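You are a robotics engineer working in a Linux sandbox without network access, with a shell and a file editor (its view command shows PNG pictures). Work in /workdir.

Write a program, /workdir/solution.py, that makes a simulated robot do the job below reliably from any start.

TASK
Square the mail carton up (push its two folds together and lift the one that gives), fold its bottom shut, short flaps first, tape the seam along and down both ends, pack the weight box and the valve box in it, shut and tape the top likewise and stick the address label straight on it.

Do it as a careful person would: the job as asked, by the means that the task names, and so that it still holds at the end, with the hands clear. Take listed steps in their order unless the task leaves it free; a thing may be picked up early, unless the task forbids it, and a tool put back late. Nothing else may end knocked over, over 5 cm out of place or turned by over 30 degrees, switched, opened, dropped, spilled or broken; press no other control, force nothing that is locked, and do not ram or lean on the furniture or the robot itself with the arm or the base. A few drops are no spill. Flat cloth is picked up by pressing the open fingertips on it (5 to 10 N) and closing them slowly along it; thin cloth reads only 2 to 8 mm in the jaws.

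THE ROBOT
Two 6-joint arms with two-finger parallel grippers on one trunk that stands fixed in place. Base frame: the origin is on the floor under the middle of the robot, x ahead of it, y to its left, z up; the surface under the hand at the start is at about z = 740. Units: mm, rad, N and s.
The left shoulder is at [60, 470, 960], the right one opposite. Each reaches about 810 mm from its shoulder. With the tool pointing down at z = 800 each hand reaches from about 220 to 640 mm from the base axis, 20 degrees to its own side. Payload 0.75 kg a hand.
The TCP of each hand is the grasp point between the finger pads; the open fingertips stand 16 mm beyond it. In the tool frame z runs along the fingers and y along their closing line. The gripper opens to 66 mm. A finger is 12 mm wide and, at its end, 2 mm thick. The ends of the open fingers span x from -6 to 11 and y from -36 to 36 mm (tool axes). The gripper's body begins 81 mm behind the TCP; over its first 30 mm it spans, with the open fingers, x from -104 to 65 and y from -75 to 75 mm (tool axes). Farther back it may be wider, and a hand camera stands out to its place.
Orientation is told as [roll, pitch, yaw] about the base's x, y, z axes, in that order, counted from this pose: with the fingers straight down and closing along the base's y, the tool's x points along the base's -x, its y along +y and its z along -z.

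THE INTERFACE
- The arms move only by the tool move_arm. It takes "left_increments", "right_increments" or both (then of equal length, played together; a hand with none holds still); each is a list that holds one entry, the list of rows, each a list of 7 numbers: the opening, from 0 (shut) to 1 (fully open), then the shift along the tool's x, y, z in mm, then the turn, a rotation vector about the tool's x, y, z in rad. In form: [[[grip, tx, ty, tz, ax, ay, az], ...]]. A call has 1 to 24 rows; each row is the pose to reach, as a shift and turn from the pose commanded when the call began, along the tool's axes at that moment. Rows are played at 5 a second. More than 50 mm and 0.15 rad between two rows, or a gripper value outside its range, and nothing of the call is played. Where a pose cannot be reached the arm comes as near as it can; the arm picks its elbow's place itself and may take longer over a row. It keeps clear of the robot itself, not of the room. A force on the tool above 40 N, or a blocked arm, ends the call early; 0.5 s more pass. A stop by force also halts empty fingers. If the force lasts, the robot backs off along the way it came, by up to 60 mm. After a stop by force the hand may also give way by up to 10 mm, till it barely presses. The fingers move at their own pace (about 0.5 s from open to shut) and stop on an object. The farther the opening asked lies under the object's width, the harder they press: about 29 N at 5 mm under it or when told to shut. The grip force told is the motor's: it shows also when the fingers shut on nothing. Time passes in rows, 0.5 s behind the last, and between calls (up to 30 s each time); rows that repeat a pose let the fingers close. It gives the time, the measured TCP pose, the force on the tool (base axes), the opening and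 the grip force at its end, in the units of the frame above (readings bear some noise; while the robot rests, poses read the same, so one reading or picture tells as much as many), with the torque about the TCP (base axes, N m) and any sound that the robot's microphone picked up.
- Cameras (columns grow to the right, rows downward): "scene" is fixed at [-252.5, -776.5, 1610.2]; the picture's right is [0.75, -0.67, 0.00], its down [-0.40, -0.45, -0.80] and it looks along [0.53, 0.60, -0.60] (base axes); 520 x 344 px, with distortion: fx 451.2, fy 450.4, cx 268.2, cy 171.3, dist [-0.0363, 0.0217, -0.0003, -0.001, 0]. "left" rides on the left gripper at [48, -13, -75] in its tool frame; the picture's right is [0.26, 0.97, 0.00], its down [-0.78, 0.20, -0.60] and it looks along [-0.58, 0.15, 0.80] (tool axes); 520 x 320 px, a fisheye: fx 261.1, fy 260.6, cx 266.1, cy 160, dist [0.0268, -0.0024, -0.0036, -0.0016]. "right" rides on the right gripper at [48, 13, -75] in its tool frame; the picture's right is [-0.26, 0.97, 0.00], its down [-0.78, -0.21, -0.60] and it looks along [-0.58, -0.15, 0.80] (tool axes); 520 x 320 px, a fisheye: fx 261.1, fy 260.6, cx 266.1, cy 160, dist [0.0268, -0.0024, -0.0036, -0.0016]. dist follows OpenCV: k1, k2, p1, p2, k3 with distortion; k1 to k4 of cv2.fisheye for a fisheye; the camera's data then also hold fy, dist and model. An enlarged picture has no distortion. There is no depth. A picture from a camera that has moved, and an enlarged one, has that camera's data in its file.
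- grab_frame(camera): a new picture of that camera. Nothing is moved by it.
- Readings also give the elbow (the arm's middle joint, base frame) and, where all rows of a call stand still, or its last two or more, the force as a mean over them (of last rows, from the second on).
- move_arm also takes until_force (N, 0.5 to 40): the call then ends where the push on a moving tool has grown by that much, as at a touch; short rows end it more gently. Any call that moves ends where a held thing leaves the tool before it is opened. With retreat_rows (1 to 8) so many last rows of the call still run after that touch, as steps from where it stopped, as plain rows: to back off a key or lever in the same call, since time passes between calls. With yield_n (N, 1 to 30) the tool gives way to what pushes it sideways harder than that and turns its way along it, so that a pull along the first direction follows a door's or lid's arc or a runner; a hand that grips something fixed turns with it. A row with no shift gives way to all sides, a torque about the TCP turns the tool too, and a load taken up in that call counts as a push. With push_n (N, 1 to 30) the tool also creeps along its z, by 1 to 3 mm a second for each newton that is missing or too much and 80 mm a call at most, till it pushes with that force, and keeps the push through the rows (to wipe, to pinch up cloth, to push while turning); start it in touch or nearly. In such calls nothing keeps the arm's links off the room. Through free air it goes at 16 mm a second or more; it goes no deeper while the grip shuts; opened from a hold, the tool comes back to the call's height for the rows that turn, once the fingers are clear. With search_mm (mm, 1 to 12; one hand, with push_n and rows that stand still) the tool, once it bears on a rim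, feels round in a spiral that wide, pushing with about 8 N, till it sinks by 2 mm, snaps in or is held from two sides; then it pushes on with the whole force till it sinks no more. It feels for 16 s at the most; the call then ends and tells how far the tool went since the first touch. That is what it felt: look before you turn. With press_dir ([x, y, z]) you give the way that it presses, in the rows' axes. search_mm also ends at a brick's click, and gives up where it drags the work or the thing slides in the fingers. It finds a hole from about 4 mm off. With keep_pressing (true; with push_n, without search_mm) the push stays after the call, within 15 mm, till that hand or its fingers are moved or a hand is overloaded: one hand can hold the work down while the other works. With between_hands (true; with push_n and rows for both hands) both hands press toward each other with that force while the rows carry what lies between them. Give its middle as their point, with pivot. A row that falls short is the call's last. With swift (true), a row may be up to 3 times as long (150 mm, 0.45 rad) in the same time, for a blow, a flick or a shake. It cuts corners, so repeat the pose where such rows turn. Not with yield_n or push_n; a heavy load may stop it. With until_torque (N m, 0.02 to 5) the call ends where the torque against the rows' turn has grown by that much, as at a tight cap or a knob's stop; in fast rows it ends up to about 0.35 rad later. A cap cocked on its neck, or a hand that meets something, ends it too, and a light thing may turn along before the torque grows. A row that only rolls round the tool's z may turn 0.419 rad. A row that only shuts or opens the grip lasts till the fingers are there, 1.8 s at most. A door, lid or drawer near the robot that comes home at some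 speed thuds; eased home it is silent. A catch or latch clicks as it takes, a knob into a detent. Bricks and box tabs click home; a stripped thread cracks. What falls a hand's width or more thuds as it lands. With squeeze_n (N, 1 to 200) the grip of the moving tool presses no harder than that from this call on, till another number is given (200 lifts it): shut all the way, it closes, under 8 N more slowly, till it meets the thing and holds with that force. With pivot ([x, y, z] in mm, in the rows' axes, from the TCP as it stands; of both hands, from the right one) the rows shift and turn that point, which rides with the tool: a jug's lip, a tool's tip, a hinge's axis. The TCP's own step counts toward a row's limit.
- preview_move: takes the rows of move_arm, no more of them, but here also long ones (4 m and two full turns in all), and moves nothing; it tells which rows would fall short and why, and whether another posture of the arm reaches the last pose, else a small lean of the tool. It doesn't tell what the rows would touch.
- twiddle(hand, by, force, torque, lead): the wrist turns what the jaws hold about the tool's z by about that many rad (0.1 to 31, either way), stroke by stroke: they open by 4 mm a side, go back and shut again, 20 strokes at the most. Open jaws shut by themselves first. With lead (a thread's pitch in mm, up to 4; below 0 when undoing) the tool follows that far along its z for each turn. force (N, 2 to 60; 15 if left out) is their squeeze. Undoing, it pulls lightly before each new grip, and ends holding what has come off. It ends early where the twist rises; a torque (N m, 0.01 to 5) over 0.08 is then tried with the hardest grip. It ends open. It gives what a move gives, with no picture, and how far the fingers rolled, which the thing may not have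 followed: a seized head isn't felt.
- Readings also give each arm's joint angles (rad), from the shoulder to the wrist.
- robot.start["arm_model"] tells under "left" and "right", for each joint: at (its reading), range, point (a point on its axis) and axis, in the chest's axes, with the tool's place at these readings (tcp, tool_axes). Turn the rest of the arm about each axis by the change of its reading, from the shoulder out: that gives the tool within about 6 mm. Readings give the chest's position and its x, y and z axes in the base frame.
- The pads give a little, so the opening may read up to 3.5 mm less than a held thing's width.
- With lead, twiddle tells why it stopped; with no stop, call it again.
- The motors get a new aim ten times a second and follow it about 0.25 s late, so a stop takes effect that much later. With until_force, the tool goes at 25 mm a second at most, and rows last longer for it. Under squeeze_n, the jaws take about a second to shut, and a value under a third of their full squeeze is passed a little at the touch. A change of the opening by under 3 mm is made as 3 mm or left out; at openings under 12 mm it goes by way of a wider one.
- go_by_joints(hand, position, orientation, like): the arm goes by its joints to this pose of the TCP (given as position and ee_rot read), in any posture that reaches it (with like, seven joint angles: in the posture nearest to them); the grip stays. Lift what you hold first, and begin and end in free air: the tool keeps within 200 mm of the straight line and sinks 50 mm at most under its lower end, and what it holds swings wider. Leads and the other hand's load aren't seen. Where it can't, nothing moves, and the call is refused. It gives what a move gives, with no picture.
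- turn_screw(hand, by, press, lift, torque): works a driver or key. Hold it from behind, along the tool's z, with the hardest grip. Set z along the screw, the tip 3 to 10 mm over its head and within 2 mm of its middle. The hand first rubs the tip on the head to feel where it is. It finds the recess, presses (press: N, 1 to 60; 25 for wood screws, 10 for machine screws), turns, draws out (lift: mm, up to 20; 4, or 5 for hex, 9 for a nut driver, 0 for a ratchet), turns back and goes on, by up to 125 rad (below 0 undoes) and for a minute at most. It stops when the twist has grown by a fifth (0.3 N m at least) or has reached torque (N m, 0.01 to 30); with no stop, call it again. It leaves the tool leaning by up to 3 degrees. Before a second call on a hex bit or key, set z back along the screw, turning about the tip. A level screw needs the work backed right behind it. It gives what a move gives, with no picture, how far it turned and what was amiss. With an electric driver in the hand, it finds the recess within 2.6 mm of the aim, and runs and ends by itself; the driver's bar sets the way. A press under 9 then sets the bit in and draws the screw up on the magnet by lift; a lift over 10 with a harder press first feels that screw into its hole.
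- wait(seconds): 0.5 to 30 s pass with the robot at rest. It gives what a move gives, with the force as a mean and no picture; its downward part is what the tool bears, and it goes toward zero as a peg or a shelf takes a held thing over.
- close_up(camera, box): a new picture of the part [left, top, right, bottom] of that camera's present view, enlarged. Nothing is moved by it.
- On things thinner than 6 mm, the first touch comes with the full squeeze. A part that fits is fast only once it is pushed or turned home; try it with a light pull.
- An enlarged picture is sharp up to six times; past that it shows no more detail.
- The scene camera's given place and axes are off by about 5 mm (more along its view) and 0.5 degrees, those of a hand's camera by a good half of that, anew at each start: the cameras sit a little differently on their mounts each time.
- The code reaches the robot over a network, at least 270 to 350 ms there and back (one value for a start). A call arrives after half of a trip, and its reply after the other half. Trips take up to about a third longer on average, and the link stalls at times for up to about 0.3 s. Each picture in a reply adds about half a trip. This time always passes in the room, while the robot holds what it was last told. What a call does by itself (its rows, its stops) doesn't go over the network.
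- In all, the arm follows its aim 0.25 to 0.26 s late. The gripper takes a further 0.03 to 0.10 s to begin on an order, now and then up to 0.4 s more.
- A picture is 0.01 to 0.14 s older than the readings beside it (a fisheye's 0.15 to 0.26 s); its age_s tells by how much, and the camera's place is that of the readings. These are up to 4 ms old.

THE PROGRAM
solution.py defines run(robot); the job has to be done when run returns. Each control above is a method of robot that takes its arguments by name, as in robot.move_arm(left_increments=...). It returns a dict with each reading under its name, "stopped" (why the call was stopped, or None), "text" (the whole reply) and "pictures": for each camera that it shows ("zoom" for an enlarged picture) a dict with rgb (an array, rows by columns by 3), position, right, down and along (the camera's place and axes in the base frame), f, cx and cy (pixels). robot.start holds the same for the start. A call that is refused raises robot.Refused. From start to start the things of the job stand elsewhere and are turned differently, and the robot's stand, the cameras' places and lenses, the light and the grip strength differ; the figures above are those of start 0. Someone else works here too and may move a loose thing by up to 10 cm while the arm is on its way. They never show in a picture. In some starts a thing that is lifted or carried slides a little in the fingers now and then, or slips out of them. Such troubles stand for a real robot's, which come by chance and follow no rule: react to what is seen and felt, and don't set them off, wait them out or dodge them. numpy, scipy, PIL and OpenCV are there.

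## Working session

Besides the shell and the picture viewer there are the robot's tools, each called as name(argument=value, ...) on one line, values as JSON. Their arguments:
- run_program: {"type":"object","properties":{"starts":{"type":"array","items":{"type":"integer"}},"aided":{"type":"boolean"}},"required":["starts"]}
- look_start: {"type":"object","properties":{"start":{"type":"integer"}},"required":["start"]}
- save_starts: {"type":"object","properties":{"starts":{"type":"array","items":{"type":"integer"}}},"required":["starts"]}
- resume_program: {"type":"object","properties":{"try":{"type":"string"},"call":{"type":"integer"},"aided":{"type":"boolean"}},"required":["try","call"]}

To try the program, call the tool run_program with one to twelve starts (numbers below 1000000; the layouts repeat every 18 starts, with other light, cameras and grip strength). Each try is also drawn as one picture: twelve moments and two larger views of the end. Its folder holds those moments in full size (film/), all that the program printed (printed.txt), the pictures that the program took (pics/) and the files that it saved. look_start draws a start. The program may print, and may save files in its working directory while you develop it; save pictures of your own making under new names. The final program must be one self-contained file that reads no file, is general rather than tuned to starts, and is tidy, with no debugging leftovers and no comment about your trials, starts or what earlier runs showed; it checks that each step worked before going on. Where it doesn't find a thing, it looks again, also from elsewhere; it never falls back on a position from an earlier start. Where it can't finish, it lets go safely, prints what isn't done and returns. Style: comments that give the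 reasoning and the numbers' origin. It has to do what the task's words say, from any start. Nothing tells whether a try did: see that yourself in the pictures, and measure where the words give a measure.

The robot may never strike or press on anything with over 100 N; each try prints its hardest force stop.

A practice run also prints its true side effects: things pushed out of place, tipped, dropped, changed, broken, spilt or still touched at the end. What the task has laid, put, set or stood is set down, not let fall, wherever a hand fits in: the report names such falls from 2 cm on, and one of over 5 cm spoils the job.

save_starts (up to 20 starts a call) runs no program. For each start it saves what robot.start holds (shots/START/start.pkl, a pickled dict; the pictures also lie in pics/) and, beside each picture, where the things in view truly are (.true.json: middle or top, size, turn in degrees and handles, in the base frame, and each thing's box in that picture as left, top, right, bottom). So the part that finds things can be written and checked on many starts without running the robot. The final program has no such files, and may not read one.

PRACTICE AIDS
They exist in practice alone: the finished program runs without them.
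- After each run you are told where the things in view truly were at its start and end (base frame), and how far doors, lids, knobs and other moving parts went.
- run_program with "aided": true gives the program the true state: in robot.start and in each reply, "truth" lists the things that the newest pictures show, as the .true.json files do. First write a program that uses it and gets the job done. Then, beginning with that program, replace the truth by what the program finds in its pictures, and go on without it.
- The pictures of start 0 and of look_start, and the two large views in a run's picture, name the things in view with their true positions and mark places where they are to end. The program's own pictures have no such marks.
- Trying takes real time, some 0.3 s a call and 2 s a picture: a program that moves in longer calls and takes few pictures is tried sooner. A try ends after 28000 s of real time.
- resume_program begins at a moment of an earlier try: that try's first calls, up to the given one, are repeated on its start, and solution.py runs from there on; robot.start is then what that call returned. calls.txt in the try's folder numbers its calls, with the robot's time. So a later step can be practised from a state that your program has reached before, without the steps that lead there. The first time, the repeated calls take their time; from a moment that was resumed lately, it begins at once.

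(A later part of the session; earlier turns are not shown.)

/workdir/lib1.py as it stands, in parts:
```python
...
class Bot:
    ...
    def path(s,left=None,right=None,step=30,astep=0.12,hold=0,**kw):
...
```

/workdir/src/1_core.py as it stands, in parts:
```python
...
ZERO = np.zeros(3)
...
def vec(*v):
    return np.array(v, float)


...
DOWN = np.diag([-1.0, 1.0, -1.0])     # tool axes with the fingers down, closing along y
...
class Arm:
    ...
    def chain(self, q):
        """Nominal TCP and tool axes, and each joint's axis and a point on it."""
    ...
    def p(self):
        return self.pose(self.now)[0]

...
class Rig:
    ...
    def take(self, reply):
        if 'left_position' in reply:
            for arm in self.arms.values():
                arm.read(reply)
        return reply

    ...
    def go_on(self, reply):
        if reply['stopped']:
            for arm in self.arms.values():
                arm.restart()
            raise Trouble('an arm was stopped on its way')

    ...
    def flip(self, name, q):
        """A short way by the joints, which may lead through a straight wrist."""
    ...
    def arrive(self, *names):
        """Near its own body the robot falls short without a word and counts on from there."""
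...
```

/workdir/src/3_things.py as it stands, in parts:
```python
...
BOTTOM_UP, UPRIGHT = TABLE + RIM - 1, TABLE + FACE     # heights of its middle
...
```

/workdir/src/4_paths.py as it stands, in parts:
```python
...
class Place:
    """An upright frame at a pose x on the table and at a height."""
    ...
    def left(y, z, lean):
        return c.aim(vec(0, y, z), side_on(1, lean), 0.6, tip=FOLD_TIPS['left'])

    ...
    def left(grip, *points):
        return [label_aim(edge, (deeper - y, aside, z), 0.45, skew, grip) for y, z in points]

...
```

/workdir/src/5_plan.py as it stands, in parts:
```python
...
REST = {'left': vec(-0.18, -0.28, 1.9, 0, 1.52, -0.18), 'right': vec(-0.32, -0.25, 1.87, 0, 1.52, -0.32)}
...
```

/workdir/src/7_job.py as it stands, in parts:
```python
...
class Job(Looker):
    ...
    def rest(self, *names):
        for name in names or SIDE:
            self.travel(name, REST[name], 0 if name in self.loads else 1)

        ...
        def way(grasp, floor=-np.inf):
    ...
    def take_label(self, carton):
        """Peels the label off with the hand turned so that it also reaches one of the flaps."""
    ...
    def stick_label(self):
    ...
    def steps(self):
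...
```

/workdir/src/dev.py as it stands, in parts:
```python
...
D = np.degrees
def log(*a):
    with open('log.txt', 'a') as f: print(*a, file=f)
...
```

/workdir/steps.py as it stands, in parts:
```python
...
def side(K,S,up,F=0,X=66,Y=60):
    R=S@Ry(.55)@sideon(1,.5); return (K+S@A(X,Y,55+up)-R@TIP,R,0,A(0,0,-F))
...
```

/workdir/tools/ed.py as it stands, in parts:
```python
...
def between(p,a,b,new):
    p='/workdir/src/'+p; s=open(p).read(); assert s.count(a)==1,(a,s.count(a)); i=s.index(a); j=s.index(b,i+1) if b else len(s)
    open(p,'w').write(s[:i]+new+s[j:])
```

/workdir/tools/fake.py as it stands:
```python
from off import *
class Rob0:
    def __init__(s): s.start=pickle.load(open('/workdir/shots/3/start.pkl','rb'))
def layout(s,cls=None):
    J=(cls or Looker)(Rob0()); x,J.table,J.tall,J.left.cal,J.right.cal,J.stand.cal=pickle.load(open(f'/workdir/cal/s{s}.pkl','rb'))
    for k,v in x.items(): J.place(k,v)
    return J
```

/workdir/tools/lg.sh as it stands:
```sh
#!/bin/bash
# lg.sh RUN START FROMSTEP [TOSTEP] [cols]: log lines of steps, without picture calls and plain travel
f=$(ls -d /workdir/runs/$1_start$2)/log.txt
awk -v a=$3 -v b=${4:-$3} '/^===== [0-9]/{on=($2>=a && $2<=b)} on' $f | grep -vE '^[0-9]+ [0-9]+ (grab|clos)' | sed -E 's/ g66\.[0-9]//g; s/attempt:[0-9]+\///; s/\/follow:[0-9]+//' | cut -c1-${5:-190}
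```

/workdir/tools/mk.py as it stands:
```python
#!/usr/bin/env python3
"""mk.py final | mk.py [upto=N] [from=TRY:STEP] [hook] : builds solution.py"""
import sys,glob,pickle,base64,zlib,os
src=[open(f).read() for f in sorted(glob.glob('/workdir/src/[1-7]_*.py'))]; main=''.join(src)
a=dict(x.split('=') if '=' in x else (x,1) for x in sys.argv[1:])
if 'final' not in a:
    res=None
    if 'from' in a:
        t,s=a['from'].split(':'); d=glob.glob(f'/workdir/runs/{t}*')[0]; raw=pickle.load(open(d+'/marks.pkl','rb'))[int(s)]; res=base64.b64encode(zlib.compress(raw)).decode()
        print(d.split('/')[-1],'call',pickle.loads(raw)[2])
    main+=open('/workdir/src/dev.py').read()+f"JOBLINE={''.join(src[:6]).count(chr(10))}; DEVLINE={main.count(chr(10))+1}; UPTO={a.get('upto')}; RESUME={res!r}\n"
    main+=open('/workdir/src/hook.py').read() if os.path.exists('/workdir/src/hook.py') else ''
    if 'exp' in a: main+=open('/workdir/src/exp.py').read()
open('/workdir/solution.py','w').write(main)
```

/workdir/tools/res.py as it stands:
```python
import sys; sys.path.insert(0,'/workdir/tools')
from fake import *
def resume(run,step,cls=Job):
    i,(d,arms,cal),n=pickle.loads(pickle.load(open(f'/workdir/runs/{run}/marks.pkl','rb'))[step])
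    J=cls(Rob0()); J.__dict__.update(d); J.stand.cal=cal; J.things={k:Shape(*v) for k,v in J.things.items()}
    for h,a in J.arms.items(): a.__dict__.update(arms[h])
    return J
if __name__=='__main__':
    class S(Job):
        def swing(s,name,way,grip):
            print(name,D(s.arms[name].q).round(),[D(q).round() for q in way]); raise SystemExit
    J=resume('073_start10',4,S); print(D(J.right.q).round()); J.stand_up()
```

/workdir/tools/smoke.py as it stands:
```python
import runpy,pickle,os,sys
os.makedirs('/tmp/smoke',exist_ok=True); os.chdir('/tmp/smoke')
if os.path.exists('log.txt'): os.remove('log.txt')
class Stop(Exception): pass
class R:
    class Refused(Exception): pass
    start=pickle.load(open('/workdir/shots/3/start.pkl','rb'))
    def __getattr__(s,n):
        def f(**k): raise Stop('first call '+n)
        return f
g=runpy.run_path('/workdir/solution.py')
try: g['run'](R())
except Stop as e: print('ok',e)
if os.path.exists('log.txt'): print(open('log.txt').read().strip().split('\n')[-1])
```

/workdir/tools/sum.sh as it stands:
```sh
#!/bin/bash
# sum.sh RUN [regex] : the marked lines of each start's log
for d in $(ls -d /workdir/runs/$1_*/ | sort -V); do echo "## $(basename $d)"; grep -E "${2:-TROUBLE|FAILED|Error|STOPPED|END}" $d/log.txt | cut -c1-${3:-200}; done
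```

```bash
cd /workdir; grep -n "go_by_joints" -A0 runs/077_start10/calls.txt | head; sed -n 614,622p runs/077_start10/calls.txt | cut -c1-400; for s in 1 2 4 6 9 10 13; do echo $s $(grep -c "go_b" runs/077_start$s/log.txt); done; grep -h "go_b" runs/077_start*/log.txt | cut -c1-150
```

```text
160:160 443.7 s go_by_joints
--
180:180 484.6 s go_by_joints
--
205:205 559.3 s go_by_joints
--
224:224 595.6 s go_by_joints
--
305:305 808.1 s go_by_joints
--
614 1490.1 s move_arm
615 1496.2 s move_arm
616 1501.9 s move_arm
617 1505.4 s move_arm
618 1506.8 s move_arm
619 1508.0 s move_arm
620 1512.3 s move_arm
621 1513.4 s move_arm
622 1516.9 s move_arm
1 10
2 10
4 12
6 12
9 12
10 8
13 8
128 321 go_b: handle:187/close_in:43
147 358 go_b: fold_short:305/bring:201
174 433 go_b: handle:187/close_in:43
193 467 go_b: seal:404/bring:208
274 677 go_b: handle:187/close_in:43
296 720 go_b: spread:312/bring:201
429 993 go_b: handle:187/close_in:43
449 1026 go_b: seal:404/bring:208
535 1255 go_b: stick_label:479/take_label:452
565 1324 go_b: attempt:559/check_label:494
160 444 go_b: handle:187/close_in:43
180 485 go_b: fold_short:305/bring:201
205 559 go_b: handle:187/close_in:43 | K[398 -180 876] y26 t90 bb0 bt0 fb0 ft0 lb90 lt-0 lw89 rb93
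224 596 go_b: seal:404/bring:208
305 808 go_b: handle:187/close_in:43
327 854 go_b: spread:312/bring:201
500 1214 go_b: handle:187/close_in:43
522 1251 go_b: seal:404/bring:208
176 480 go_b: handle:187/close_in:43
198 520 go_b: fold_short:305/bring:201
226 598 go_b: handle:187/close_in:43
247 637 go_b: seal:404/bring:208
428 1116 go_b: handle:187/close_in:43
450 1163 go_b: spread:312/bring:201
589 1456 go_b: handle:187/close_in:43 | K[401 -201 792] y23 t90 bb90 bt-22 fb90 ft-20 lb90 lt90 lw90 rt93
608 1488 go_b: seal:404/bring:208
127 335 go_b: handle:187/close_in:43
148 375 go_b: fold_short:305/bring:201
175 448 go_b: handle:187/close_in:43
195 485 go_b: seal:404/bring:208
274 702 go_b: handle:187/close_in:43
297 750 go_b: spread:312/bring:201
433 1038 go_b: handle:187/close_in:43 | K[385 -180 792] y19 t90 bb90 bt-22 fb90 ft-22 lb90 lt89 lw89 rt93
453 1070 go_b: seal:404/bring:208
539 1289 go_b: stick_label:479/take_label:452
549 1309 go_b: attempt:559/stick_label:481 | K[413 -195 792] y29 t90 bb90 bt90 fb90 ft90 lb90 lt92 rb90 rt93
130 322 go_b: handle:187/close_in:43
151 362 go_b: fold_short:305/bring:201
196 479 go_b: handle:187/close_in:43
217 518 go_b: seal:404/bring:208
300 746 go_b: handle:187/close_in:43
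321 781 go_b: seal:404/bring:208 | K[411 -209 876] y29 t90 bb90 bt0 fb90 ft1 lb92 lt-0 lw89 rb93 rt0
401 988 go_b: handle:187/close_in:43
423 1033 go_b: spread:312/bring:201
571 1323 go_b: handle:187/close_in:43
592 1357 go_b: seal:404/bring:208
680 1583 go_b: stick_label:479/take_label:452
710 1653 go_b: attempt:559/check_label:494
160 394 go_b: handle:187/close_in:43
182 434 go_b: fold_short:305/bring:201
208 507 go_b: handle:187/close_in:43
230 545 go_b: seal:404/bring:208
319 779 go_b: handle:187/close_in:43
341 816 go_b: seal:404/bring:208
423 1020 go_b: handle:187/close_in:43
446 1066 go_b: spread:312/bring:201
590 1349 go_b: handle:187/close_in:43
609 1380 go_b: seal:404/bring:208
695 1600 go_b: stick_label:479/take_label:452 | K[419 -201 792] y27 t90 bb90 bt90 fb90 ft90 lb90 lt92 lw89 rt93
708 1623 go_b: attempt:559/stick_label:481 | K[419 -201 792] y27 t90 bb90 bt90 fb90 ft90 lb90 lt92 lw89 rb90 rt93
155 402 go_b: handle:187/close_in:43
174 440 go_b: fold_short:305/bring:201
202 517 go_b: handle:187/close_in:43
225 559 go_b: seal:404/bring:208
306 778 go_b: handle:187/close_in:43
328 827 go_b: spread:312/bring:201
452 1080 go_b: handle:187/close_in:43 | K[375 -160 792] y19 t90 bb90 bt-23 fb90 ft-21 lb91 lt0 lw89 rt0
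473 1115 go_b: fold_short:305/bring:208
500 1186 go_b: handle:187/close_in:43
520 1219 go_b: seal:404/bring:208
608 1444 go_b: stick_label:479/take_label:452
621 1469 go_b: attempt:559/stick_label:481
```

```bash
cd /workdir; cat > /tmp/fl.py <<'E'
import sys; sys.path.insert(0,'/workdir/tools')
from res import *
np.set_printoptions(precision=2,suppress=True,linewidth=200)
class S(Job):
    def swing(s,name,way,grip):
        print(name,D(s.arms[name].q).round(),[D(q).round() for q in way]); a=s.arms[name]; a.q=a.now=way[-1]; a.grip=grip
    def look(s,name,*h,**k): return s.x[name]
    def glance(s,name,*h): return s.x[name]
    def play(s,tracks,**o):
        for h,t in tracks.items(): a=s.arms[h]; a.q=a.now=t[-1][0]; a.grip=t[-1][1]
    def label_in_hand(s): print('skew',s.skew); raise SystemExit
for st in (10,13,1,2,4,6,9):
    print(st)
    J=resume(f'077_start{st}',13,S)
    try: J.stick_label()
    except SystemExit: pass
E
python3 /tmp/fl.py
```

```text
10
right [ 21.  -5. 111.  -4.  75.  14.] [array([-18., -14., 107.,   0.,  87., -18.])]
left [-67.  31.  69.   5.  64.  -2.] [array([-75.,  51.,  72.,  74.,  88., 154.])]
left [-73.  43.  73.  75.  89. 160.] [array([-10., -16., 109.,   0.,  87., -10.]), array([ -71.,   49.,   52., -129.,  -22.,   45.])]
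skew 0.2
13
right [ 20. -11. 117.  -0.  73.   5.] [array([-18., -14., 107.,   0.,  87., -18.])]
left [-67.  29.  71.  -1.  62.  -3.] [array([-73.,  29., 103.,  51., 103., 139.]), array([-69.,  45.,  85.,  55., 102., 142.])]
left [-67.  34.  92.  57. 103. 148.] [array([-72.,   9.,  95.,  62., 117., 165.]), array([ -70.,   33.,   71., -112.,  -37.,   23.]), array([ -68.,   54.,   44., -119.,  -38.,   33.])]
skew 0.5
1
right [ 19.  -6. 112.   0.  73.   7.] [array([-18., -14., 107.,   0.,  87., -18.])]
left [-66.  30.  64.  -0.  69. -10.] [array([-67.,  23., 109., -94., -66., -42.]), array([-67.,  33., 110., -89., -67., -54.])]
left [-65.  23. 109. -92. -65. -42.] [array([ -69.,   -3.,  109., -105.,  -72.,  -15.]), array([ -68.,   48.,   52., -144.,  -19.,   46.])]
skew 0.1
2
right [ 21.  -5. 110.  -2.  77.   6.] [array([-18., -14., 107.,   0.,  87., -18.])]
left [-67.  30.  70.   3.  65.  -4.] [array([-64.,  18., 119., -76., -53., -46.]), array([-64.,  28., 120., -69., -56., -60.])]
left [-62.  19. 117. -75. -52. -45.] [array([-55.,  48.,  53., -38.,  21., -48.])]
skew -0.1
4
right [ 20.  -5. 111.  -0.  75.   6.] [array([-18., -14., 107.,   0.,  87., -18.])]
left [-66.  30.  70.   2.  63.  -3.] [array([-51.,  25., 107., -82., -54., -35.]), array([-51.,  34., 107., -75., -56., -47.])]
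left [-49.  26. 105. -81. -52. -34.] [array([ -53.,   -1.,  106., -101.,  -56.,   -3.]), array([ -68.,   48.,   54., -141.,  -19.,   51.])]
skew 0.1
6
right [ 19.  -6. 112.   1.  75.   6.] [array([-18., -14., 107.,   0.,  87., -18.])]
left [-66.  31.  68.   2.  65.  -5.] [array([-70.,  30.,  96., -89., -58., -34.]), array([-70.,  39.,  97., -83., -59., -45.])]
left [-68.  32.  94. -89. -57. -33.] [array([-54.,  50.,  49., -40.,  23., -48.])]
skew -0.1
9
right [ 19.  -7. 112.   1.  78.   2.] [array([-18., -14., 107.,   0.,  87., -18.])]
left [-67.  30.  70.   0.  63.  -7.] [array([ -75.,   43.,   74., -100.,  -72.,  -35.]), array([-75.,  50.,  74., -97., -71., -43.])]
left [ -73.   46.   68. -100.  -70.  -31.] [array([-55.,  57.,  38., -63.,  42., -34.])]
skew -0.5
```

```bash
cd /workdir; cat > src/exp.py <<'E'
def EXP(job,spy):
    def go(a,b,tag):
        a,b=np.radians(a),np.radians(b); arm=job.left
        try:
            if arm.q[4]*a[4]<0:
                c=arm.q.copy(); c[3]=0; c[4]=np.sign(c[4])*.25; job.swing('left',[c],0); c=c.copy(); c[4]*=-1; job.flip('left',c)
            job.swing('left',[a],0); job.flip('left',b); log('@@',tag,'ok',D(a).round(),D(b).round(),D(arm.now).round(),arm.p.round())
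        except (Trouble,spy.Refused) as e: log('@@',tag,'NO',D(a).round(),D(b).round(),e,arm.chain(b)[0].round())
    def test():
        job.swing('right',[REST['right']],1); job.swing('left',[REST['left']],0)
        go((-50.7,27.4,71,-86,14.3,26.7),(-66.7,44.4,56,-120,-14.3,41),'orig')
        go((-58,36,63,-103,14.3,34),(-58,36,63,-103,-14.3,34),'pure')
        go((-50.7,27.4,71,-86,14.3,26.7),(-50.7,27.4,71,-86,-14.3,26.7),'pure before')
        go((-66.7,44.4,56,-120,14.3,41),(-66.7,44.4,56,-120,-14.3,41),'pure after')
        for q4 in (-160,-130,-100,-70,-40,0,40,70,100,130,160):
            go((-30,10,85,q4,14.3,0),(-30,10,85,q4,-14.3,0),'q4'); go((-30,10,85,q4,-14.3,60),(-30,10,85,q4,14.3,60),'back')
        for d in (10,20,30,40,60):
            go((-30,10,85,-90,14.3,0),(-30,10,85,-90-d,-14.3,d/2),'d')
    job.steps=lambda:[('t',test)]
E
python3 tools/mk.py exp && python3 tools/smoke.py
```

```text
Stop: first call move_arm
```

run_program(starts=[10], aided=true)

```text
start 10: the program ran to its end; ended at 213 s after 82 calls; force stops 0; side effects: none; picture: runs/078_start10/film.png
truly, at the start (base frame, mm): weight box middle [363.0, 66.0, 758.0], turned 84.0 degrees; mail carton inside top [392.0, -174.0, 828.0], turned -112.0 degrees; valve box middle [259.0, -11.0, 760.0], turned -98.0 degrees; address label middle [487.0, 87.0, 815.0], turned -77.0 degrees; label feeder middle [512.0, 92.0, 777.0], turned -77.0 degrees; mail carton left bottom flap middle [364.0, -124.0, 749.0], turned to 0.0 degrees (shut 90.0, open 0.0); mail carton back wall middle [369.0, -348.0, 752.0], turned to 178.0 degrees (shut 90.0, open 0.0); mail carton back bottom flap middle [282.0, -312.0, 752.0], turned to 0.0 degrees (shut 90.0, open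 0.0); mail carton right wall middle [355.0, -380.0, 745.0], turned to 2.0 degrees (shut 90.0, open 0.0); mail carton back top flap middle [455.0, -383.0, 752.0], turned to 0.0 degrees (shut 90.0, open 0.0); mail carton left wall middle [447.0, -158.0, 749.0], turned to 2.0 degrees (shut 90.0, open 0.0); mail carton front bottom flap middle [347.0, -155.0, 742.0], turned to 0.0 degrees (shut 90.0, open 0.0); mail carton right bottom flap middle [272.0, -346.0, 745.0], turned to -0.0 degrees (shut 90.0, open 0.0); mail carton front top flap middle [520.0, -226.0, 742.0], turned to 0.0 degrees (shut 90.0, open 0.0); mail carton right top flap middle [438.0, -414.0, 745.0], turned to -0.0 degrees (shut 90.0, open 0.0); mail carton left top flap middle [530.0, -192.0, 749.0], turned to 0.0 degrees (shut 90.0, open 0.0)
truly, at the end (base frame, mm): weight box middle [363.0, 66.0, 758.0], turned 84.0 degrees; mail carton inside top [392.0, -174.0, 828.0], turned -112.0 degrees; valve box middle [259.0, -11.0, 760.0], turned -98.0 degrees; address label middle [487.0, 87.0, 815.0], turned -77.0 degrees; red tape gun middle [418.0, -604.0, 769.0], turned 23.0 degrees; mail carton right wall middle [355.0, -380.0, 745.0], turned to 2.0 degrees (shut 90.0, open 0.0); mail carton right top flap middle [438.0, -414.0, 745.0], turned to -0.0 degrees (shut 90.0, open 0.0); mail carton back wall middle [369.0, -348.0, 752.0], turned to 178.0 degrees (shut 90.0, open 0.0); mail carton back top flap middle [455.0, -383.0, 752.0], turned to 0.0 degrees (shut 90.0, open 0.0); mail carton right bottom flap middle [272.0, -346.0, 745.0], turned to -0.0 degrees (shut 90.0, open 0.0); mail carton back bottom flap middle [282.0, -312.0, 752.0], turned to 0.0 degrees (shut 90.0, open 0.0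); label feeder middle [512.0, 92.0, 777.0], turned -77.0 degrees
truly, parts that move: mail carton left bottom flap turns from 90 (shut) to 0 (open) degrees: 0 at the start, 0 to 0 on the way, 0 at the end; mail carton back wall turns from 90 (shut) to 0 (open) degrees: 178 at the start, 178 to 178 on the way, 178 at the end; mail carton back bottom flap turns from 90 (shut) to 0 (open) degrees: 0 at the start, 0 to 0 on the way, 0 at the end; mail carton right wall turns from 90 (shut) to 0 (open) degrees: 2 at the start, 2 to 2 on the way, 2 at the end; mail carton back top flap turns from 90 (shut) to 0 (open) degrees: 0 at the start, 0 to 0 on the way, 0 at the end; mail carton left wall turns from 90 (shut) to 0 (open) degrees: 2 at the start, 2 to 2 on the way, 2 at the end; mail carton front bottom flap turns from 90 (shut) to 0 (open) degrees: 0 at the start, 0 to 0 on the way, 0 at the end; mail carton right bottom flap turns from 90 (shut) to 0 (open) degrees: -0 at the start, -0 to -0 on the way, -0 at the end
```

```bash
cd /workdir; grep "@@" runs/078_start10/log.txt | cut -c1-220
```

```text
@@ orig ok [-51.  27.  71. -86.  14.  27.] [ -67.   44.   56. -120.  -14.   41.] [ -67.   45.   57. -120.  -14.   41.] [ 390. -186. 1006.]
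@@ pure ok [ -58.   36.   63. -103.   14.   34.] [ -58.   36.   63. -103.  -14.   34.] [ -58.   36.   63. -104.  -14.   35.] [ 478. -108. 1072.]
@@ pure before ok [-51.  27.  71. -86.  14.  27.] [-51.  27.  71. -86. -14.  27.] [-51.  28.  71. -87. -14.  27.] [ 529.  -27. 1124.]
@@ pure after ok [ -67.   44.   56. -120.   14.   41.] [ -67.   44.   56. -120.  -14.   41.] [ -67.   45.   56. -120.  -14.   41.] [ 388. -189. 1010.]
@@ q4 ok [ -30.   10.   85. -160.   14.    0.] [ -30.   10.   85. -160.  -14.    0.] [ -30.   10.   85. -160.  -14.   -0.] [ 589.  186. 1150.]
@@ back ok [ -30.   10.   85. -160.  -14.   60.] [ -30.   10.   85. -160.   14.   60.] [ -30.   10.   85. -159.   14.   59.] [ 580.  153. 1240.]
@@ q4 ok [ -30.   10.   85. -130.   14.    0.] [ -30.   10.   85. -130.  -14.    0.] [ -30.   10.   85. -131.  -14.    1.] [ 600.  203. 1165.]
@@ back ok [ -30.   10.   85. -130.  -14.   60.] [ -30.   10.   85. -130.   14.   60.] [ -30.   10.   85. -130.   14.   60.] [ 568.  136. 1226.]
@@ q4 ok [ -30.   10.   85. -100.   14.    0.] [ -30.   10.   85. -100.  -14.    0.] [-30.  10.  85. -99. -14.  -1.] [ 607.  211. 1188.]
@@ back ok [ -30.   10.   85. -100.  -14.   60.] [ -30.   10.   85. -100.   14.   60.] [-30.  10.  85. -99.  14.  59.] [ 561.  128. 1203.]
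@@ q4 ok [-30.  10.  85. -70.  14.   0.] [-30.  10.  85. -70. -14.   0.] [-30.  10.  85. -71. -14.   1.] [ 608.  208. 1211.]
@@ back ok [-30.  10.  85. -70. -14.  60.] [-30.  10.  85. -70.  14.  60.] [-30.  10.  85. -71.  14.  61.] [ 560.  130. 1180.]
@@ q4 ok [-30.  10.  85. -40.  14.   0.] [-30.  10.  85. -40. -14.   0.] [-30.  10.  86. -40. -14.   0.] [ 602.  194. 1232.]
@@ back ok [-30.  10.  85. -40. -14.  60.] [-30.  10.  85. -40.  14.  60.] [-30.  10.  86. -40.  14.  60.] [ 565.  144. 1157.]
@@ q4 ok [-30.  10.  85.   0.  14.   0.] [-30.  10.  85.   0. -14.   0.] [-30.  10.  85.  -1. -14.   1.] [ 589.  167. 1242.]
@@ back ok [-30.  10.  85.   0. -14.  60.] [-30.  10.  85.   0.  14.  60.] [-30.  10.  85.   1.  14.  59.] [ 580.  172. 1149.]
@@ q4 ok [-30.  10.  85.  40.  14.   0.] [-30.  10.  85.  40. -14.   0.] [-30.  10.  85.  41. -13.  -0.] [ 572.  141. 1231.]
@@ back ok [-30.  10.  85.  40. -14.  60.] [-30.  10.  85.  40.  14.  60.] [-30.  10.  85.  40.  14.  60.] [ 596.  198. 1159.]
@@ q4 ok [-30.  10.  85.  70.  14.   0.] [-30.  10.  85.  70. -14.   0.] [-30.  10.  85.  70. -14.   1.] [ 563.  129. 1212.]
@@ back ok [-30.  10.  85.  70. -14.  60.] [-30.  10.  85.  70.  14.  60.] [-30.  10.  85.  70.  14.  60.] [ 605.  209. 1180.]
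@@ q4 ok [-30.  10.  85. 100.  14.   0.] [-30.  10.  85. 100. -14.   0.] [-30.  10.  86. 101. -14.  -0.] [ 560.  129. 1186.]
@@ back ok [-30.  10.  85. 100. -14.  60.] [-30.  10.  85. 100.  14.  60.] [-30.  10.  85.  99.  14.  61.] [ 608.  209. 1203.]
@@ q4 ok [-30.  10.  85. 130.  14.   0.] [-30.  10.  85. 130. -14.   0.] [-30.  10.  85. 131. -14.  -0.] [ 562.  138. 1164.]
@@ back ok [-30.  10.  85. 130. -14.  60.] [-30.  10.  85. 130.  14.  60.] [-30.  10.  85. 129.  14.  61.] [ 604.  198. 1225.]
@@ q4 ok [-30.  10.  85. 160.  14.   0.] [-30.  10.  85. 160. -14.   0.] [-30.  10.  85. 161. -14.  -1.] [ 572.  158. 1149.]
@@ back ok [-30.  10.  85. 160. -14.  60.] [-30.  10.  85. 160.  14.  60.] [-30.  10.  86. 160.  14.  60.] [ 596.  181. 1240.]
@@ d ok [-30.  10.  85. -90.  14.   0.] [ -30.   10.   85. -100.  -14.    5.] [-30.  10.  85. -99. -14.   4.] [ 606.  210. 1189.]
@@ d ok [-30.  10.  85. -90.  14.   0.] [ -30.   10.   85. -110.  -14.   10.] [ -30.   10.   85. -109.  -14.    9.] [ 605.  210. 1180.]
@@ d ok [-30.  10.  85. -90.  14.   0.] [ -30.   10.   85. -120.  -14.   15.] [ -30.   10.   85. -120.  -14.   15.] [ 602.  205. 1171.]
@@ d ok [-30.  10.  85. -90.  14.   0.] [ -30.   10.   85. -130.  -14.   20.] [ -30.   10.   86. -130.  -14.   20.] [ 599.  203. 1165.]
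@@ d ok [-30.  10.  85. -90.  14.   0.] [ -30.   10.   85. -150.  -14.   30.] [ -30.   10.   85. -151.  -14.   31.] [ 592.  192. 1153.]
```

```bash
cd /workdir; bash tools/sum.sh 075 "TROUBLE|FAR" 260 | head -50; bash tools/sum.sh 077 "TROUBLE|STOPPED" 220 | grep -v "no way there"
```

```text
## 075_start1
@ TROUBLE the carton is not to be seen ['stand_up:284', 'handle:187', 'close_in:48', 'glance:-28', 'look:-35', 'check:-1451']
@ TROUBLE the carton is not to be seen ['stand_up:284', 'handle:187', 'close_in:48', 'glance:-28', 'look:-35', 'check:-1451']
@ TROUBLE the carton is not to be seen ['stand_up:284', 'handle:187', 'close_in:48', 'glance:-28', 'look:-35', 'check:-1451']
@ TROUBLE the carton is not to be seen ['stand_up:284', 'handle:187', 'close_in:48', 'glance:-28', 'look:-35', 'check:-1451']
@ TROUBLE the carton is not to be seen ['stand_up:284', 'handle:187', 'close_in:48', 'glance:-28', 'look:-35', 'check:-1451']
## 075_start2
## 075_start4
## 075_start6
@ TROUBLE an arm was stopped on its way ['lay_out:244', 'follow:30', 'move:-1189', 'play:-1218']
@ TROUBLE an arm was stopped on its way ['lay_out:244', 'follow:30', 'move:-1189', 'play:-1218']
@ TROUBLE an arm was stopped on its way ['lay_out:244', 'follow:30', 'move:-1189', 'play:-1218']
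@ TROUBLE an arm was stopped on its way ['lay_out:244', 'follow:30', 'move:-1189', 'play:-1218']
213 512 square_up:263/follow:30 r[461 -468 777] e[4 -22 2] F[10 -19 -3] g66.0 FAR q[-5 31 106 23 50 -33] now[-8 31 106 22 49 -33] right joints allow a turn about the tool's z of: [3.491, -2.443] stops so far: 4, the hardest at 47 N | C[403, -211, 742] y12 t0 b
## 075_start7
## 075_start9
@ TROUBLE the carton did not slide along ['lay_out:248', 'check:-1451']
@ TROUBLE an arm fell short ['stand_up:284', 'handle:187', 'close_in:43', 'approach:-173', 'travel:-182', 'swing:-1175', 'arrive:-1166', 'check:-1451']
153 416 recover:547/back_out:532 l[353 -64 1089] e[20 -27 -55] F[3 -11 -3] g59.4 FAR q[-62 6 91 -1 14 0] now[-62 14 92 43 3 -44] left hand out of reach, approached as far as the arm can: row 3 (row 3: the arm can't take that pose from this posture; short by 8.
## 077_start1
## 077_start2
## 077_start4
@ TROUBLE the tape did not take all along ['seal:414', 'check:-1488']
@ TROUBLE the weight box has moved ['pack:144', 'carry:107', 'take_box:65', 'close_in:48', 'glance:-28']
## 077_start6
@ TROUBLE the fold did not give ['square_up:268', 'check:-1488']
@ TROUBLE the tape did not take all along ['seal:414', 'check:-1488']
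## 077_start9
@ TROUBLE the carton did not slide along ['lay_out:248', 'check:-1488']
## 077_start10
@ TROUBLE the carton did not slide along ['lay_out:248', 'check:-1488']
@ TROUBLE the valve box has moved ['pack:147', 'take_box:65', 'close_in:48', 'glance:-28']
@ TROUBLE an arm fell short ['pack:147', 'take_box:65', 'close_in:43', 'approach:-186', 'travel:-195', 'swing:-1205', 'arrive:-1184', 'check:-1488']
## 077_start13
130 336 square_up:265/follow:30 l[384 43 757] e[0 0 0] F[0 0 6] g40.1 r[461 -320 852] e[0 0 0] F[2 -2 2] g66.0 STOPPED stopped in row 4 (left hand): the force on the tool passed its limit at 40 N (the readings | C[413, -
@ TROUBLE an arm was stopped on its way ['square_up:265', 'follow:30', 'move:-1223', 'play:-1258', 'go_on:-1252']
@ TROUBLE the tape did not take all along ['seal:414', 'check:-1488']
```

```bash
cd /workdir; cat > src/exp.py <<'E'
def EXP(job,spy):
    def go(a,b,tag):
        a,b=np.radians(a),np.radians(b); arm=job.left
        try:
            if arm.q[4]*a[4]<0:
                c=np.r_[REST['left'][:4],np.sign(arm.q[4])*.25,0]; job.swing('left',[c],0); c=c.copy(); c[4]*=-1; job.flip('left',c)
            job.swing('left',[a],0); job.flip('left',b); log('@@',tag,'ok',D(a).round(),D(b).round(),D(arm.now).round(),arm.p.round())
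        except (Trouble,spy.Refused) as e: log('@@',tag,'NO',D(a).round(),D(b).round(),e,arm.chain(b)[0].round())
    def test():
        job.take_label(Place(vec(420,-195,.46),UPRIGHT)); log('@@ q',D(job.left.q),job.skew); job.rest()
        go((-50.7,27.4,71,-86,14.3,26.7),(-66.7,44.4,56,-120,-14.3,41),'orig')
        go((-58,36,63,-103,14.3,34),(-58,36,63,-103,-14.3,34),'pure')
        go((-50.7,27.4,71,-86,14.3,26.7),(-50.7,27.4,71,-86,-14.3,26.7),'pure before')
        go((-66.7,44.4,56,-120,14.3,41),(-66.7,44.4,56,-120,-14.3,41),'pure after')
        for q4 in (-130,-70,0,70):
            go((-30,10,85,q4,14.3,0),(-30,10,85,q4,-14.3,0),'q4'); go((-30,10,85,q4,-14.3,60),(-30,10,85,q4,14.3,60),'back')
        for d in (10,30,60):
            go((-30,10,85,-90,14.3,0),(-30,10,85,-90-d,-14.3,d/2),'d')
        job.look('carton','right')
    st=job.steps()
    job.steps=lambda:st[:2]+[('t',test)]
E
python3 tools/mk.py exp && python3 tools/smoke.py
```

```text
Stop: first call move_arm
```

run_program(starts=[10], aided=true)

```text
start 10: the program ran to its end; ended at 330 s after 130 calls; force stops 0; side effects: mo label is still touched; picture: runs/079_start10/film.png
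truly, at the start (base frame, mm): weight box middle [363.0, 66.0, 758.0], turned 84.0 degrees; mail carton inside top [392.0, -174.0, 828.0], turned -112.0 degrees; valve box middle [259.0, -11.0, 760.0], turned -98.0 degrees; address label middle [487.0, 87.0, 815.0], turned -77.0 degrees; label feeder middle [512.0, 92.0, 777.0], turned -77.0 degrees; mail carton left bottom flap middle [364.0, -124.0, 749.0], turned to 0.0 degrees (shut 90.0, open 0.0); mail carton back wall middle [369.0, -348.0, 752.0], turned to 178.0 degrees (shut 90.0, open 0.0); mail carton back bottom flap middle [282.0, -312.0, 752.0], turned to 0.0 degrees (shut 90.0, open 0.0); mail carton right wall middle [355.0, -380.0, 745.0], turned to 2.0 degrees (shut 90.0, open 0.0); mail carton back top flap middle [455.0, -383.0, 752.0], turned to 0.0 degrees (shut 90.0, open 0.0); mail carton left wall middle [447.0, -158.0, 749.0], turned to 2.0 degrees (shut 90.0, open 0.0); mail carton front bottom flap middle [347.0, -155.0, 742.0], turned to 0.0 degrees (shut 90.0, open 0.0); mail carton right bottom flap middle [272.0, -346.0, 745.0], turned to -0.0 degrees (shut 90.0, open 0.0); mail carton front top flap middle [520.0, -226.0, 742.0], turned to 0.0 degrees (shut 90.0, open 0.0); mail carton right top flap middle [438.0, -414.0, 745.0], turned to -0.0 degrees (shut 90.0, open 0.0); mail carton left top flap middle [530.0, -192.0, 749.0], turned to 0.0 degrees (shut 90.0, open 0.0)
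truly, at the end (base frame, mm): weight box middle [362.0, 219.0, 758.0], turned 1.0 degrees; mail carton inside top [392.0, -174.0, 828.0], turned -112.0 degrees; valve box middle [300.0, 353.0, 760.0], turned 180.0 degrees; address label middle [602.0, 97.0, 1183.0], turned -144.0 degrees; mail carton back bottom flap middle [282.0, -312.0, 752.0], turned to 0.0 degrees (shut 90.0, open 0.0); mail carton right bottom flap middle [272.0, -346.0, 745.0], turned to -0.0 degrees (shut 90.0, open 0.0); mail carton back wall middle [369.0, -348.0, 752.0], turned to 178.0 degrees (shut 90.0, open 0.0); mail carton right wall middle [355.0, -380.0, 745.0], turned to 2.0 degrees (shut 90.0, open 0.0); mail carton front bottom flap middle [347.0, -155.0, 742.0], turned to 0.0 degrees (shut 90.0, open 0.0); mail carton right top flap middle [438.0, -414.0, 745.0], turned to -0.0 degrees (shut 90.0, open 0.0); mail carton back top flap middle [455.0, -383.0, 752.0], turned to 0.0 degrees (shut 90.0, open 0.0); mail carton left bottom flap middle [364.0, -124.0, 749.0], turned to 0.0 degrees (shut 90.0, open 0.0); mail carton left wall middle [447.0, -158.0, 749.0], turned to 2.0 degrees (shut 90.0, open 0.0); label feeder middle [512.0, 92.0, 777.0], turned -77.0 degrees; mail carton front top flap middle [520.0, -226.0, 742.0], turned to 0.0 degrees (shut 90.0, open 0.0); red tape gun middle [418.0, -604.0, 769.0], turned 23.0 degrees
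truly, parts that move: mail carton left bottom flap turns from 90 (shut) to 0 (open) degrees: 0 at the start, 0 to 0 on the way, 0 at the end; mail carton back wall turns from 90 (shut) to 0 (open) degrees: 178 at the start, 178 to 178 on the way, 178 at the end; mail carton back bottom flap turns from 90 (shut) to 0 (open) degrees: 0 at the start, 0 to 0 on the way, 0 at the end; mail carton right wall turns from 90 (shut) to 0 (open) degrees: 2 at the start, 2 to 2 on the way, 2 at the end; mail carton back top flap turns from 90 (shut) to 0 (open) degrees: 0 at the start, 0 to 0 on the way, 0 at the end; mail carton left wall turns from 90 (shut) to 0 (open) degrees: 2 at the start, 2 to 2 on the way, 2 at the end; mail carton front bottom flap turns from 90 (shut) to 0 (open) degrees: 0 at the start, 0 to 0 on the way, 0 at the end; mail carton right bottom flap turns from 90 (shut) to 0 (open) degrees: -0 at the start, -0 to -0 on the way, -0 at the end
```

```bash
cd /workdir; grep -E "@@|TROUBLE|FAIL" runs/079_start10/log.txt | cut -c1-220
```

```text
@@ q [-72.9  42.2  74.1  75.2  88.7 160.2] 0.2
@@ orig NO [-51.  27.  71. -86.  14.  27.] [ -67.   44.   56. -120.  -14.   41.] it found no way there; nothing moved [ 390. -187. 1019.]
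@@ pure ok [ -58.   36.   63. -103.   14.   34.] [ -58.   36.   63. -103.  -14.   34.] [ -58.   37.   63. -102.  -14.   33.] [ 487.  -95. 1066.]
@@ pure before ok [-51.  27.  71. -86.  14.  27.] [-51.  27.  71. -86. -14.  27.] [-51.  28.  71. -86. -14.  26.] [ 537.  -12. 1120.]
@@ pure after ok [ -67.   44.   56. -120.   14.   41.] [ -67.   44.   56. -120.  -14.   41.] [ -67.   45.   56. -120.  -14.   40.] [ 399. -177.  999.]
@@ q4 ok [ -30.   10.   85. -130.   14.    0.] [ -30.   10.   85. -130.  -14.    0.] [ -30.   10.   85. -129.  -14.   -1.] [ 602.  216. 1160.]
@@ back ok [ -30.   10.   85. -130.  -14.   60.] [ -30.   10.   85. -130.   14.   60.] [ -30.   10.   85. -130.   14.   60.] [ 575.  150. 1226.]
@@ q4 ok [-30.  10.  85. -70.  14.   0.] [-30.  10.  85. -70. -14.   0.] [-30.  10.  85. -71. -14.   1.] [ 612.  222. 1209.]
@@ back ok [-30.  10.  85. -70. -14.  60.] [-30.  10.  85. -70.  14.  60.] [-30.  10.  85. -69.  14.  59.] [ 566.  143. 1181.]
@@ q4 ok [-30.  10.  85.   0.  14.   0.] [-30.  10.  85.   0. -14.   0.] [-30.  10.  85.  -0. -14.   0.] [ 593.  181. 1245.]
@@ back ok [-30.  10.  85.   0. -14.  60.] [-30.  10.  85.   0.  14.  60.] [-30.  10.  85.   2.  14.  58.] [ 583.  181. 1149.]
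@@ q4 ok [-30.  10.  85.  70.  14.   0.] [-30.  10.  85.  70. -14.   0.] [-30.  10.  85.  70. -14.   0.] [ 566.  140. 1215.]
@@ back ok [-30.  10.  85.  70. -14.  60.] [-30.  10.  85.  70.  14.  60.] [-30.  10.  85.  70.  14.  61.] [ 608.  219. 1178.]
@@ d ok [-30.  10.  85. -90.  14.   0.] [ -30.   10.   85. -100.  -14.    5.] [ -30.   10.   85. -101.  -14.    5.] [ 610.  224. 1184.]
@@ d NO [-30.  10.  85. -90.  14.   0.] [ -30.   10.   85. -120.  -14.   15.] it found no way there; nothing moved [ 602.  207. 1177.]
@@ d NO [-30.  10.  85. -90.  14.   0.] [ -30.   10.   85. -150.  -14.   30.] it found no way there; nothing moved [ 591.  192. 1159.]
```

```bash
cd /workdir/tools; cat ed.py; python3 - <<'E'
from ed import *
between('1_core.py','''        """Goes joint by joint, through free air, along a list of joint readings."""''','''    def arrive(self''','''        """Goes joint by joint, through free air, along a list of joint readings."""
        track = []
        for start, goal in zip([self.arms[name].q, *way], way):
            if start[4] * goal[4] < 0:    # rows are poses, and the robot stalls on those with a straight wrist
                self.play({name: track})
                self.flip(name, goal)
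                track = []
            else:
                n = 1 + int(np.abs((goal - start) / (0.07, 0.07, 0.07, 0.12, 0.12, 0.14)).max())
                track += [(q, grip, ZERO) for q in np.linspace(start, goal, n + 1)[1:]]
        self.play({name: track})
        self.arrive(name)

    def flip(self, name, q):
        """Bends the wrist over to its other side."""
        arm = self.arms[name]
        p, R = arm.chain(q)[:2]
        reply = self.take(self.robot.go_by_joints(
            hand=name, position=p.tolist(), orientation=Rotation.from_matrix(R @ DOWN).as_euler('xyz').tolist(),
            like=np.insert(q * arm.signs, 2, 0).tolist()))
        self.go_on(reply)
        arm.q, arm.sent, arm.bias = q, (p, R), np.zeros(6)

''')
E
sed -n 296,330p ../src/1_core.py; cd ..; bash tools/lg.sh 077 10 10 10 200 | head -60
```

```text
def sub(p,*pairs):
    p='/workdir/src/'+p; s=open(p).read()
    for a,b in zip(pairs[::2],pairs[1::2]):
        assert s.count(a)==1,(p,a,s.count(a)); s=s.replace(a,b)
    open(p,'w').write(s)
def between(p,a,b,new):
    p='/workdir/src/'+p; s=open(p).read(); assert s.count(a)==1,(a,s.count(a)); i=s.index(a); j=s.index(b,i+1) if b else len(s)
    open(p,'w').write(s[:i]+new+s[j:])
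    def swing(self, name, way, grip):
        """Goes joint by joint, through free air, along a list of joint readings."""
        track = []
        for start, goal in zip([self.arms[name].q, *way], way):
            if start[4] * goal[4] < 0:    # rows are poses, and the robot stalls on those with a straight wrist
                self.play({name: track})
                self.flip(name, goal)
                track = []
            else:
                n = 1 + int(np.abs((goal - start) / (0.07, 0.07, 0.07, 0.12, 0.12, 0.14)).max())
                track += [(q, grip, ZERO) for q in np.linspace(start, goal, n + 1)[1:]]
        self.play({name: track})
        self.arrive(name)

    def flip(self, name, q):
        """Bends the wrist over to its other side."""
        arm = self.arms[name]
        p, R = arm.chain(q)[:2]
        reply = self.take(self.robot.go_by_joints(
            hand=name, position=p.tolist(), orientation=Rotation.from_matrix(R @ DOWN).as_euler('xyz').tolist(),
            like=np.insert(q * arm.signs, 2, 0).tolist()))
        self.go_on(reply)
        arm.q, arm.sent, arm.bias = q, (p, R), np.zeros(6)

    def arrive(self, *names):
        """Near its own body the robot falls short without a word and counts on from there."""
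        for name in names:
            arm = self.arms[name]
            aim, q = arm.aim, arm.q
            if np.linalg.norm(arm.p - aim.p) > 14 or np.linalg.norm(turn_of(arm.R.T @ aim.R)) > 0.06:
                arm.restart(arm.sense)
                check(np.abs(q - arm.q).max() < 0.3, 'an arm fell short')
                self.play({name: [(arm.q + (q - arm.q) * t, arm.grip, ZERO) for t in (.25, .5, .75, 1)]})
                check(np.linalg.norm(arm.p - aim.p) < 14, 'an arm fell short')

===== 10 pack the valve box cpu 105
395 994 pack:139/rest:38 r[334 -552 1054] e[-1 3 2] F[8 -1 2] g65.9 | K[396 -197 792] y21 t90 bt-24 rb90 rt0
396 997 pack:140 l[202 374 888] e[1 0 1] F[6 -3 0] g65.9
@ look valve box [303 355 0] err [2.3 2.3 -0.4] n122 w0.01 s0.4 |
399 1002 take_box:65/close_in:43 l[298 356 860] e[-1 0 1] F[0 -2 4] g65.9 | K[397 -197 792] y21 t90 bt-24 lt-0 lw88 rb90 rt0
401 1005 take_box:65/close_in:47 l[300 355 804] e[1 0 0] F[-5 2 1] g65.9
@ look valve box [302 356 0] err [0.6 2.6 -0.5] n174 w0.01 s0.3 |
404 1007 take_box:66 l[297 356 804] e[0 0 -1] F[5 -3 -5] g65.9
405 1009 take_box:66 l[299 356 777] e[-3 0 0] F[-4 2 4] g65.9 | K[397 -197 792] y21 t90 bt-24 lw88 rb90 rt0
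406 1012 carry:107/take_box:68 l[300 356 777] e[-2 1 0] F[-3 3 2] g50.9
407 1014 take_box:70 l[302 355 785] e[0 -1 0] F[-2 1 -7] g50.9 | K[397 -197 792] y21 t90 bt-24 lt-0 lw88 rb90 rt0
408 1019 carry:108 l[285 54 786] e[-3 -1 -1] F[-3 9 0] g50.9 | K[397 -196 792] y21 t90 bb90 bt-24 fb90 ft-21 lb90 lt-0 lw88 rb90 rt0
409 1021 carry:108 l[282 0 782] e[-3 0 -3] F[-4 10 0] g50.9
410 1023 set_down:79 l[282 -2 778] e[-3 -2 2] F[0 -1 8] g50.9
411 1024 carry:109/set_down:82 l[281 1 773] e[-4 1 -3] F[-4 10 1] g65.9
412 1026 set_down:83 l[281 -1 869] e[-4 -1 2] F[0 1 -5] g65.9
@ carry valve box {'goal': array([285.,   0.,   0.]), 'grasp': Grasp(shift=0, pitch=0.15, turn=0, lean=0), 'back': 0, 'up': 10} 12.0
413 1030 pack:145/rest:38 l[331 417 1047] e[0 -2 -2] F[6 -2 2] g65.9 | K[396 -197 792] y21 t90 bt-24 rb90 rt0
414 1035 pack:146 r[247 -264 1047] e[1 0 1] F[5 4 2] g65.9 | K[397 -196 792] y21 t90 bb90 bt-24 fb90 ft-21 lb90 lt-0 lw88 rb90 rt0
@ look carton [398 -196 21 1 0 -13 -24] err [0.8 -0.1 -0.7] n267 w0.00 s0.4 | K[397 -196 792] y21 t90 bb90 bt-24 fb90 ft-21 lb90 lt-0 lw88 rb90 rt0
418 1042 take_box:65/close_in:43 r[288 2 852] e[3 2 5] F[-5 -11 0] g65.9
420 1045 take_box:65/close_in:47 r[286 1 805] e[1 1 0] F[1 2 3] g65.9
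@ look valve box [288 71 -4] err [1.1 0.7 0. ] n160 w0.02 s0.4 |
@ TROUBLE the valve box has moved ['pack:147', 'take_box:65', 'close_in:48', 'glance:-28']
423 1047 recover:547/back_out:532 r[284 0 813] e[-1 -1 -2] F[-1 -1 -6] g65.9
424 1048 recover:547/back_out:532 l[329 417 1056] e[-1 -1 -1] F[1 1 -5] g65.9
425 1050 recover:554/rest:38 l[330 418 1049] e[-1 -1 1] F[1 0 4] g65.9
426 1056 recover:554/rest:38 r[383 -464 1043] e[-3 2 -1] F[9 0 2] g65.9 | K[397 -196 792] y21 t90 bb90 bt-24 fb90 ft-21 lt-0 rb90 rt0
427 1057 recover:554/rest:38 r[332 -550 1050] e[-3 4 -2] F[8 -2 2] g65.9 | K[396 -197 792] y21 t90 bt-24 rb90 rt0
428 1059 pack:139/rest:38 r[331 -551 1050] e[-3 4 -2] F[8 -3 3] g65.9
429 1063 pack:140 l[190 97 888] e[-1 -3 0] F[-1 5 1] g65.9 | K[397 -196 792] y21 t90 bb90 bt-24 fb90 ft-21 lb90 lt-0 lw88 rt0
@ look valve box [289 70 -4] err [1.6 0.4 -0.1] n166 w0.01 s0.3 |
432 1068 pack:145/rest:38 l[331 417 1047] e[0 -2 -2] F[6 -2 1] g65.9
433 1072 pack:146 r[293 -328 1042] e[-2 0 -3] F[6 5 5] g65.9
@ look carton [398 -197 21 2 1 -17 -24] err [1. -0.6 -1. ] n369 w0.00 s0.4 | K[397 -196 792] y21 t90 bb90 bt-24 fb90 ft-21 lb90 lt-0 lw88 rb90 rt0
437 1080 take_box:65/close_in:43 r[290 74 886] e[1 2 21] F[3 6 3] g65.9
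438 1081 take_box:65/close_in:43 r[290 73 865] e[0 0 0] F[4 10 1] g65.9
439 1083 take_box:65/close_in:43 r[288 67 829] e[-1 -3 -18] F[-1 -5 1] g65.9 | K[397 -196 792] y21 t90 bb90 bt-24 fb90 ft-21 lb90 lt-0 lw88 rb90
@ TROUBLE an arm fell short ['pack:147', 'take_box:65', 'close_in:43', 'approach:-186', 'travel:-195', 'swing:-1205', 'arrive:-1184', 'check:-1488']
440 1084 recover:547/back_out:532 r[287 65 822] e[0 -3 -17] F[-5 -14 0] g65.9
441 1085 recover:547/back_out:532 l[331 418 1056] e[1 0 -1] F[-4 0 -4] g65.9
442 1086 recover:554/rest:38 l[330 419 1048] e[-1 -1 -1] F[8 -2 2] g65.9
443 1092 recover:554/rest:38 r[411 -442 1051] e[0 3 -8] F[10 2 3] g65.9 | K[397 -196 792] y21 t90 bb90 bt-24 fb90 ft-21 lt-0 rb90 rt0
444 1094 recover:554/rest:38 r[334 -551 1049] e[-1 4 -3] F[8 -2 4] g65.9 | K[396 -197 792] y21 t90 bt-24 rb90 rt0
445 1095 pack:139/rest:38 r[333 -551 1049] e[-1 3 -3] F[8 -2 4] g65.9
446 1099 pack:140 l[262 167 890] e[1 -1 1] F[2 -1 3] g65.9 | K[397 -196 792] y21 t90 bt-24 fb90 ft-21 lb90 lt-0 lw88 rt0
@ look valve box [289 71 -4] err [1.6 0.6 -0.4] n153 w0.01 s0.3 |
449 1104 pack:145/rest:38 l[331 418 1047] e[0 -1 -2] F[1 -1 -5] g65.9 | K[396 -197 792] y21 t90 bt-24 rb90 rt0
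450 1109 pack:146 r[235 -184 1034] e[2 3 -11] F[-4 -8 -3] g65.9 | K[397 -196 792] y21 t90 bb90 bt-24 fb90 ft-21 lb90 lt-0 lw88 rb90 rt0
@ look carton [398 -197 21 2 -1 -16 -24] err [0.9 -0.8 -0.8] n319 w0.00 s0.4 | K[397 -196 792] y21 t90 bb90 bt-24 fb90 ft-21 lb90 lt-0 lw88 rb90 rt0
454 1115 take_box:65/close_in:43 r[287 68 829] e[0 0 0] F[-6 -18 1] g65.9 | K[397 -196 792] y21 t90 bb90 bt-24 fb90 ft-21 lb90 lt-0 lw88 rb90
455 1117 take_box:65/close_in:43 r[287 70 844] e[-2 -1 -3] F[8 21 0] g65.9 | K[397 -196 792] y21 t90 bb90 bt-24 fb90 ft-21 lb90 lt-0 lw88 rb90 rt0
@ look valve box [288 72 -4] err [1. 1.6 -0.2] n252 w0.01 s0.3 |
459 1121 take_box:66 r[288 72 805] e[0 0 0] F[-6 -19 0] g65.9
460 1123 take_box:66 r[288 72 777] e[0 0 0] F[2 5 3] g65.9
461 1126 pack:147/take_box:68 r[287 70 773] e[-1 -2 -4] F[4 11 5] g50.9
462 1127 take_box:70 r[288 71 793] e[0 0 -4] F[2 6 -6] g50.9
463 1133 pack:148 r[393 -198 973] e[-1 1 -4] F[8 8 0] g50.9
464 1134 pack:150 r[394 -200 975] e[0 -2 -2] F[0 0 -6] g50.9
465 1135 pack:150 r[395 -200 977] e[1 -1 0] F[1 -1 -7] g50.9
```

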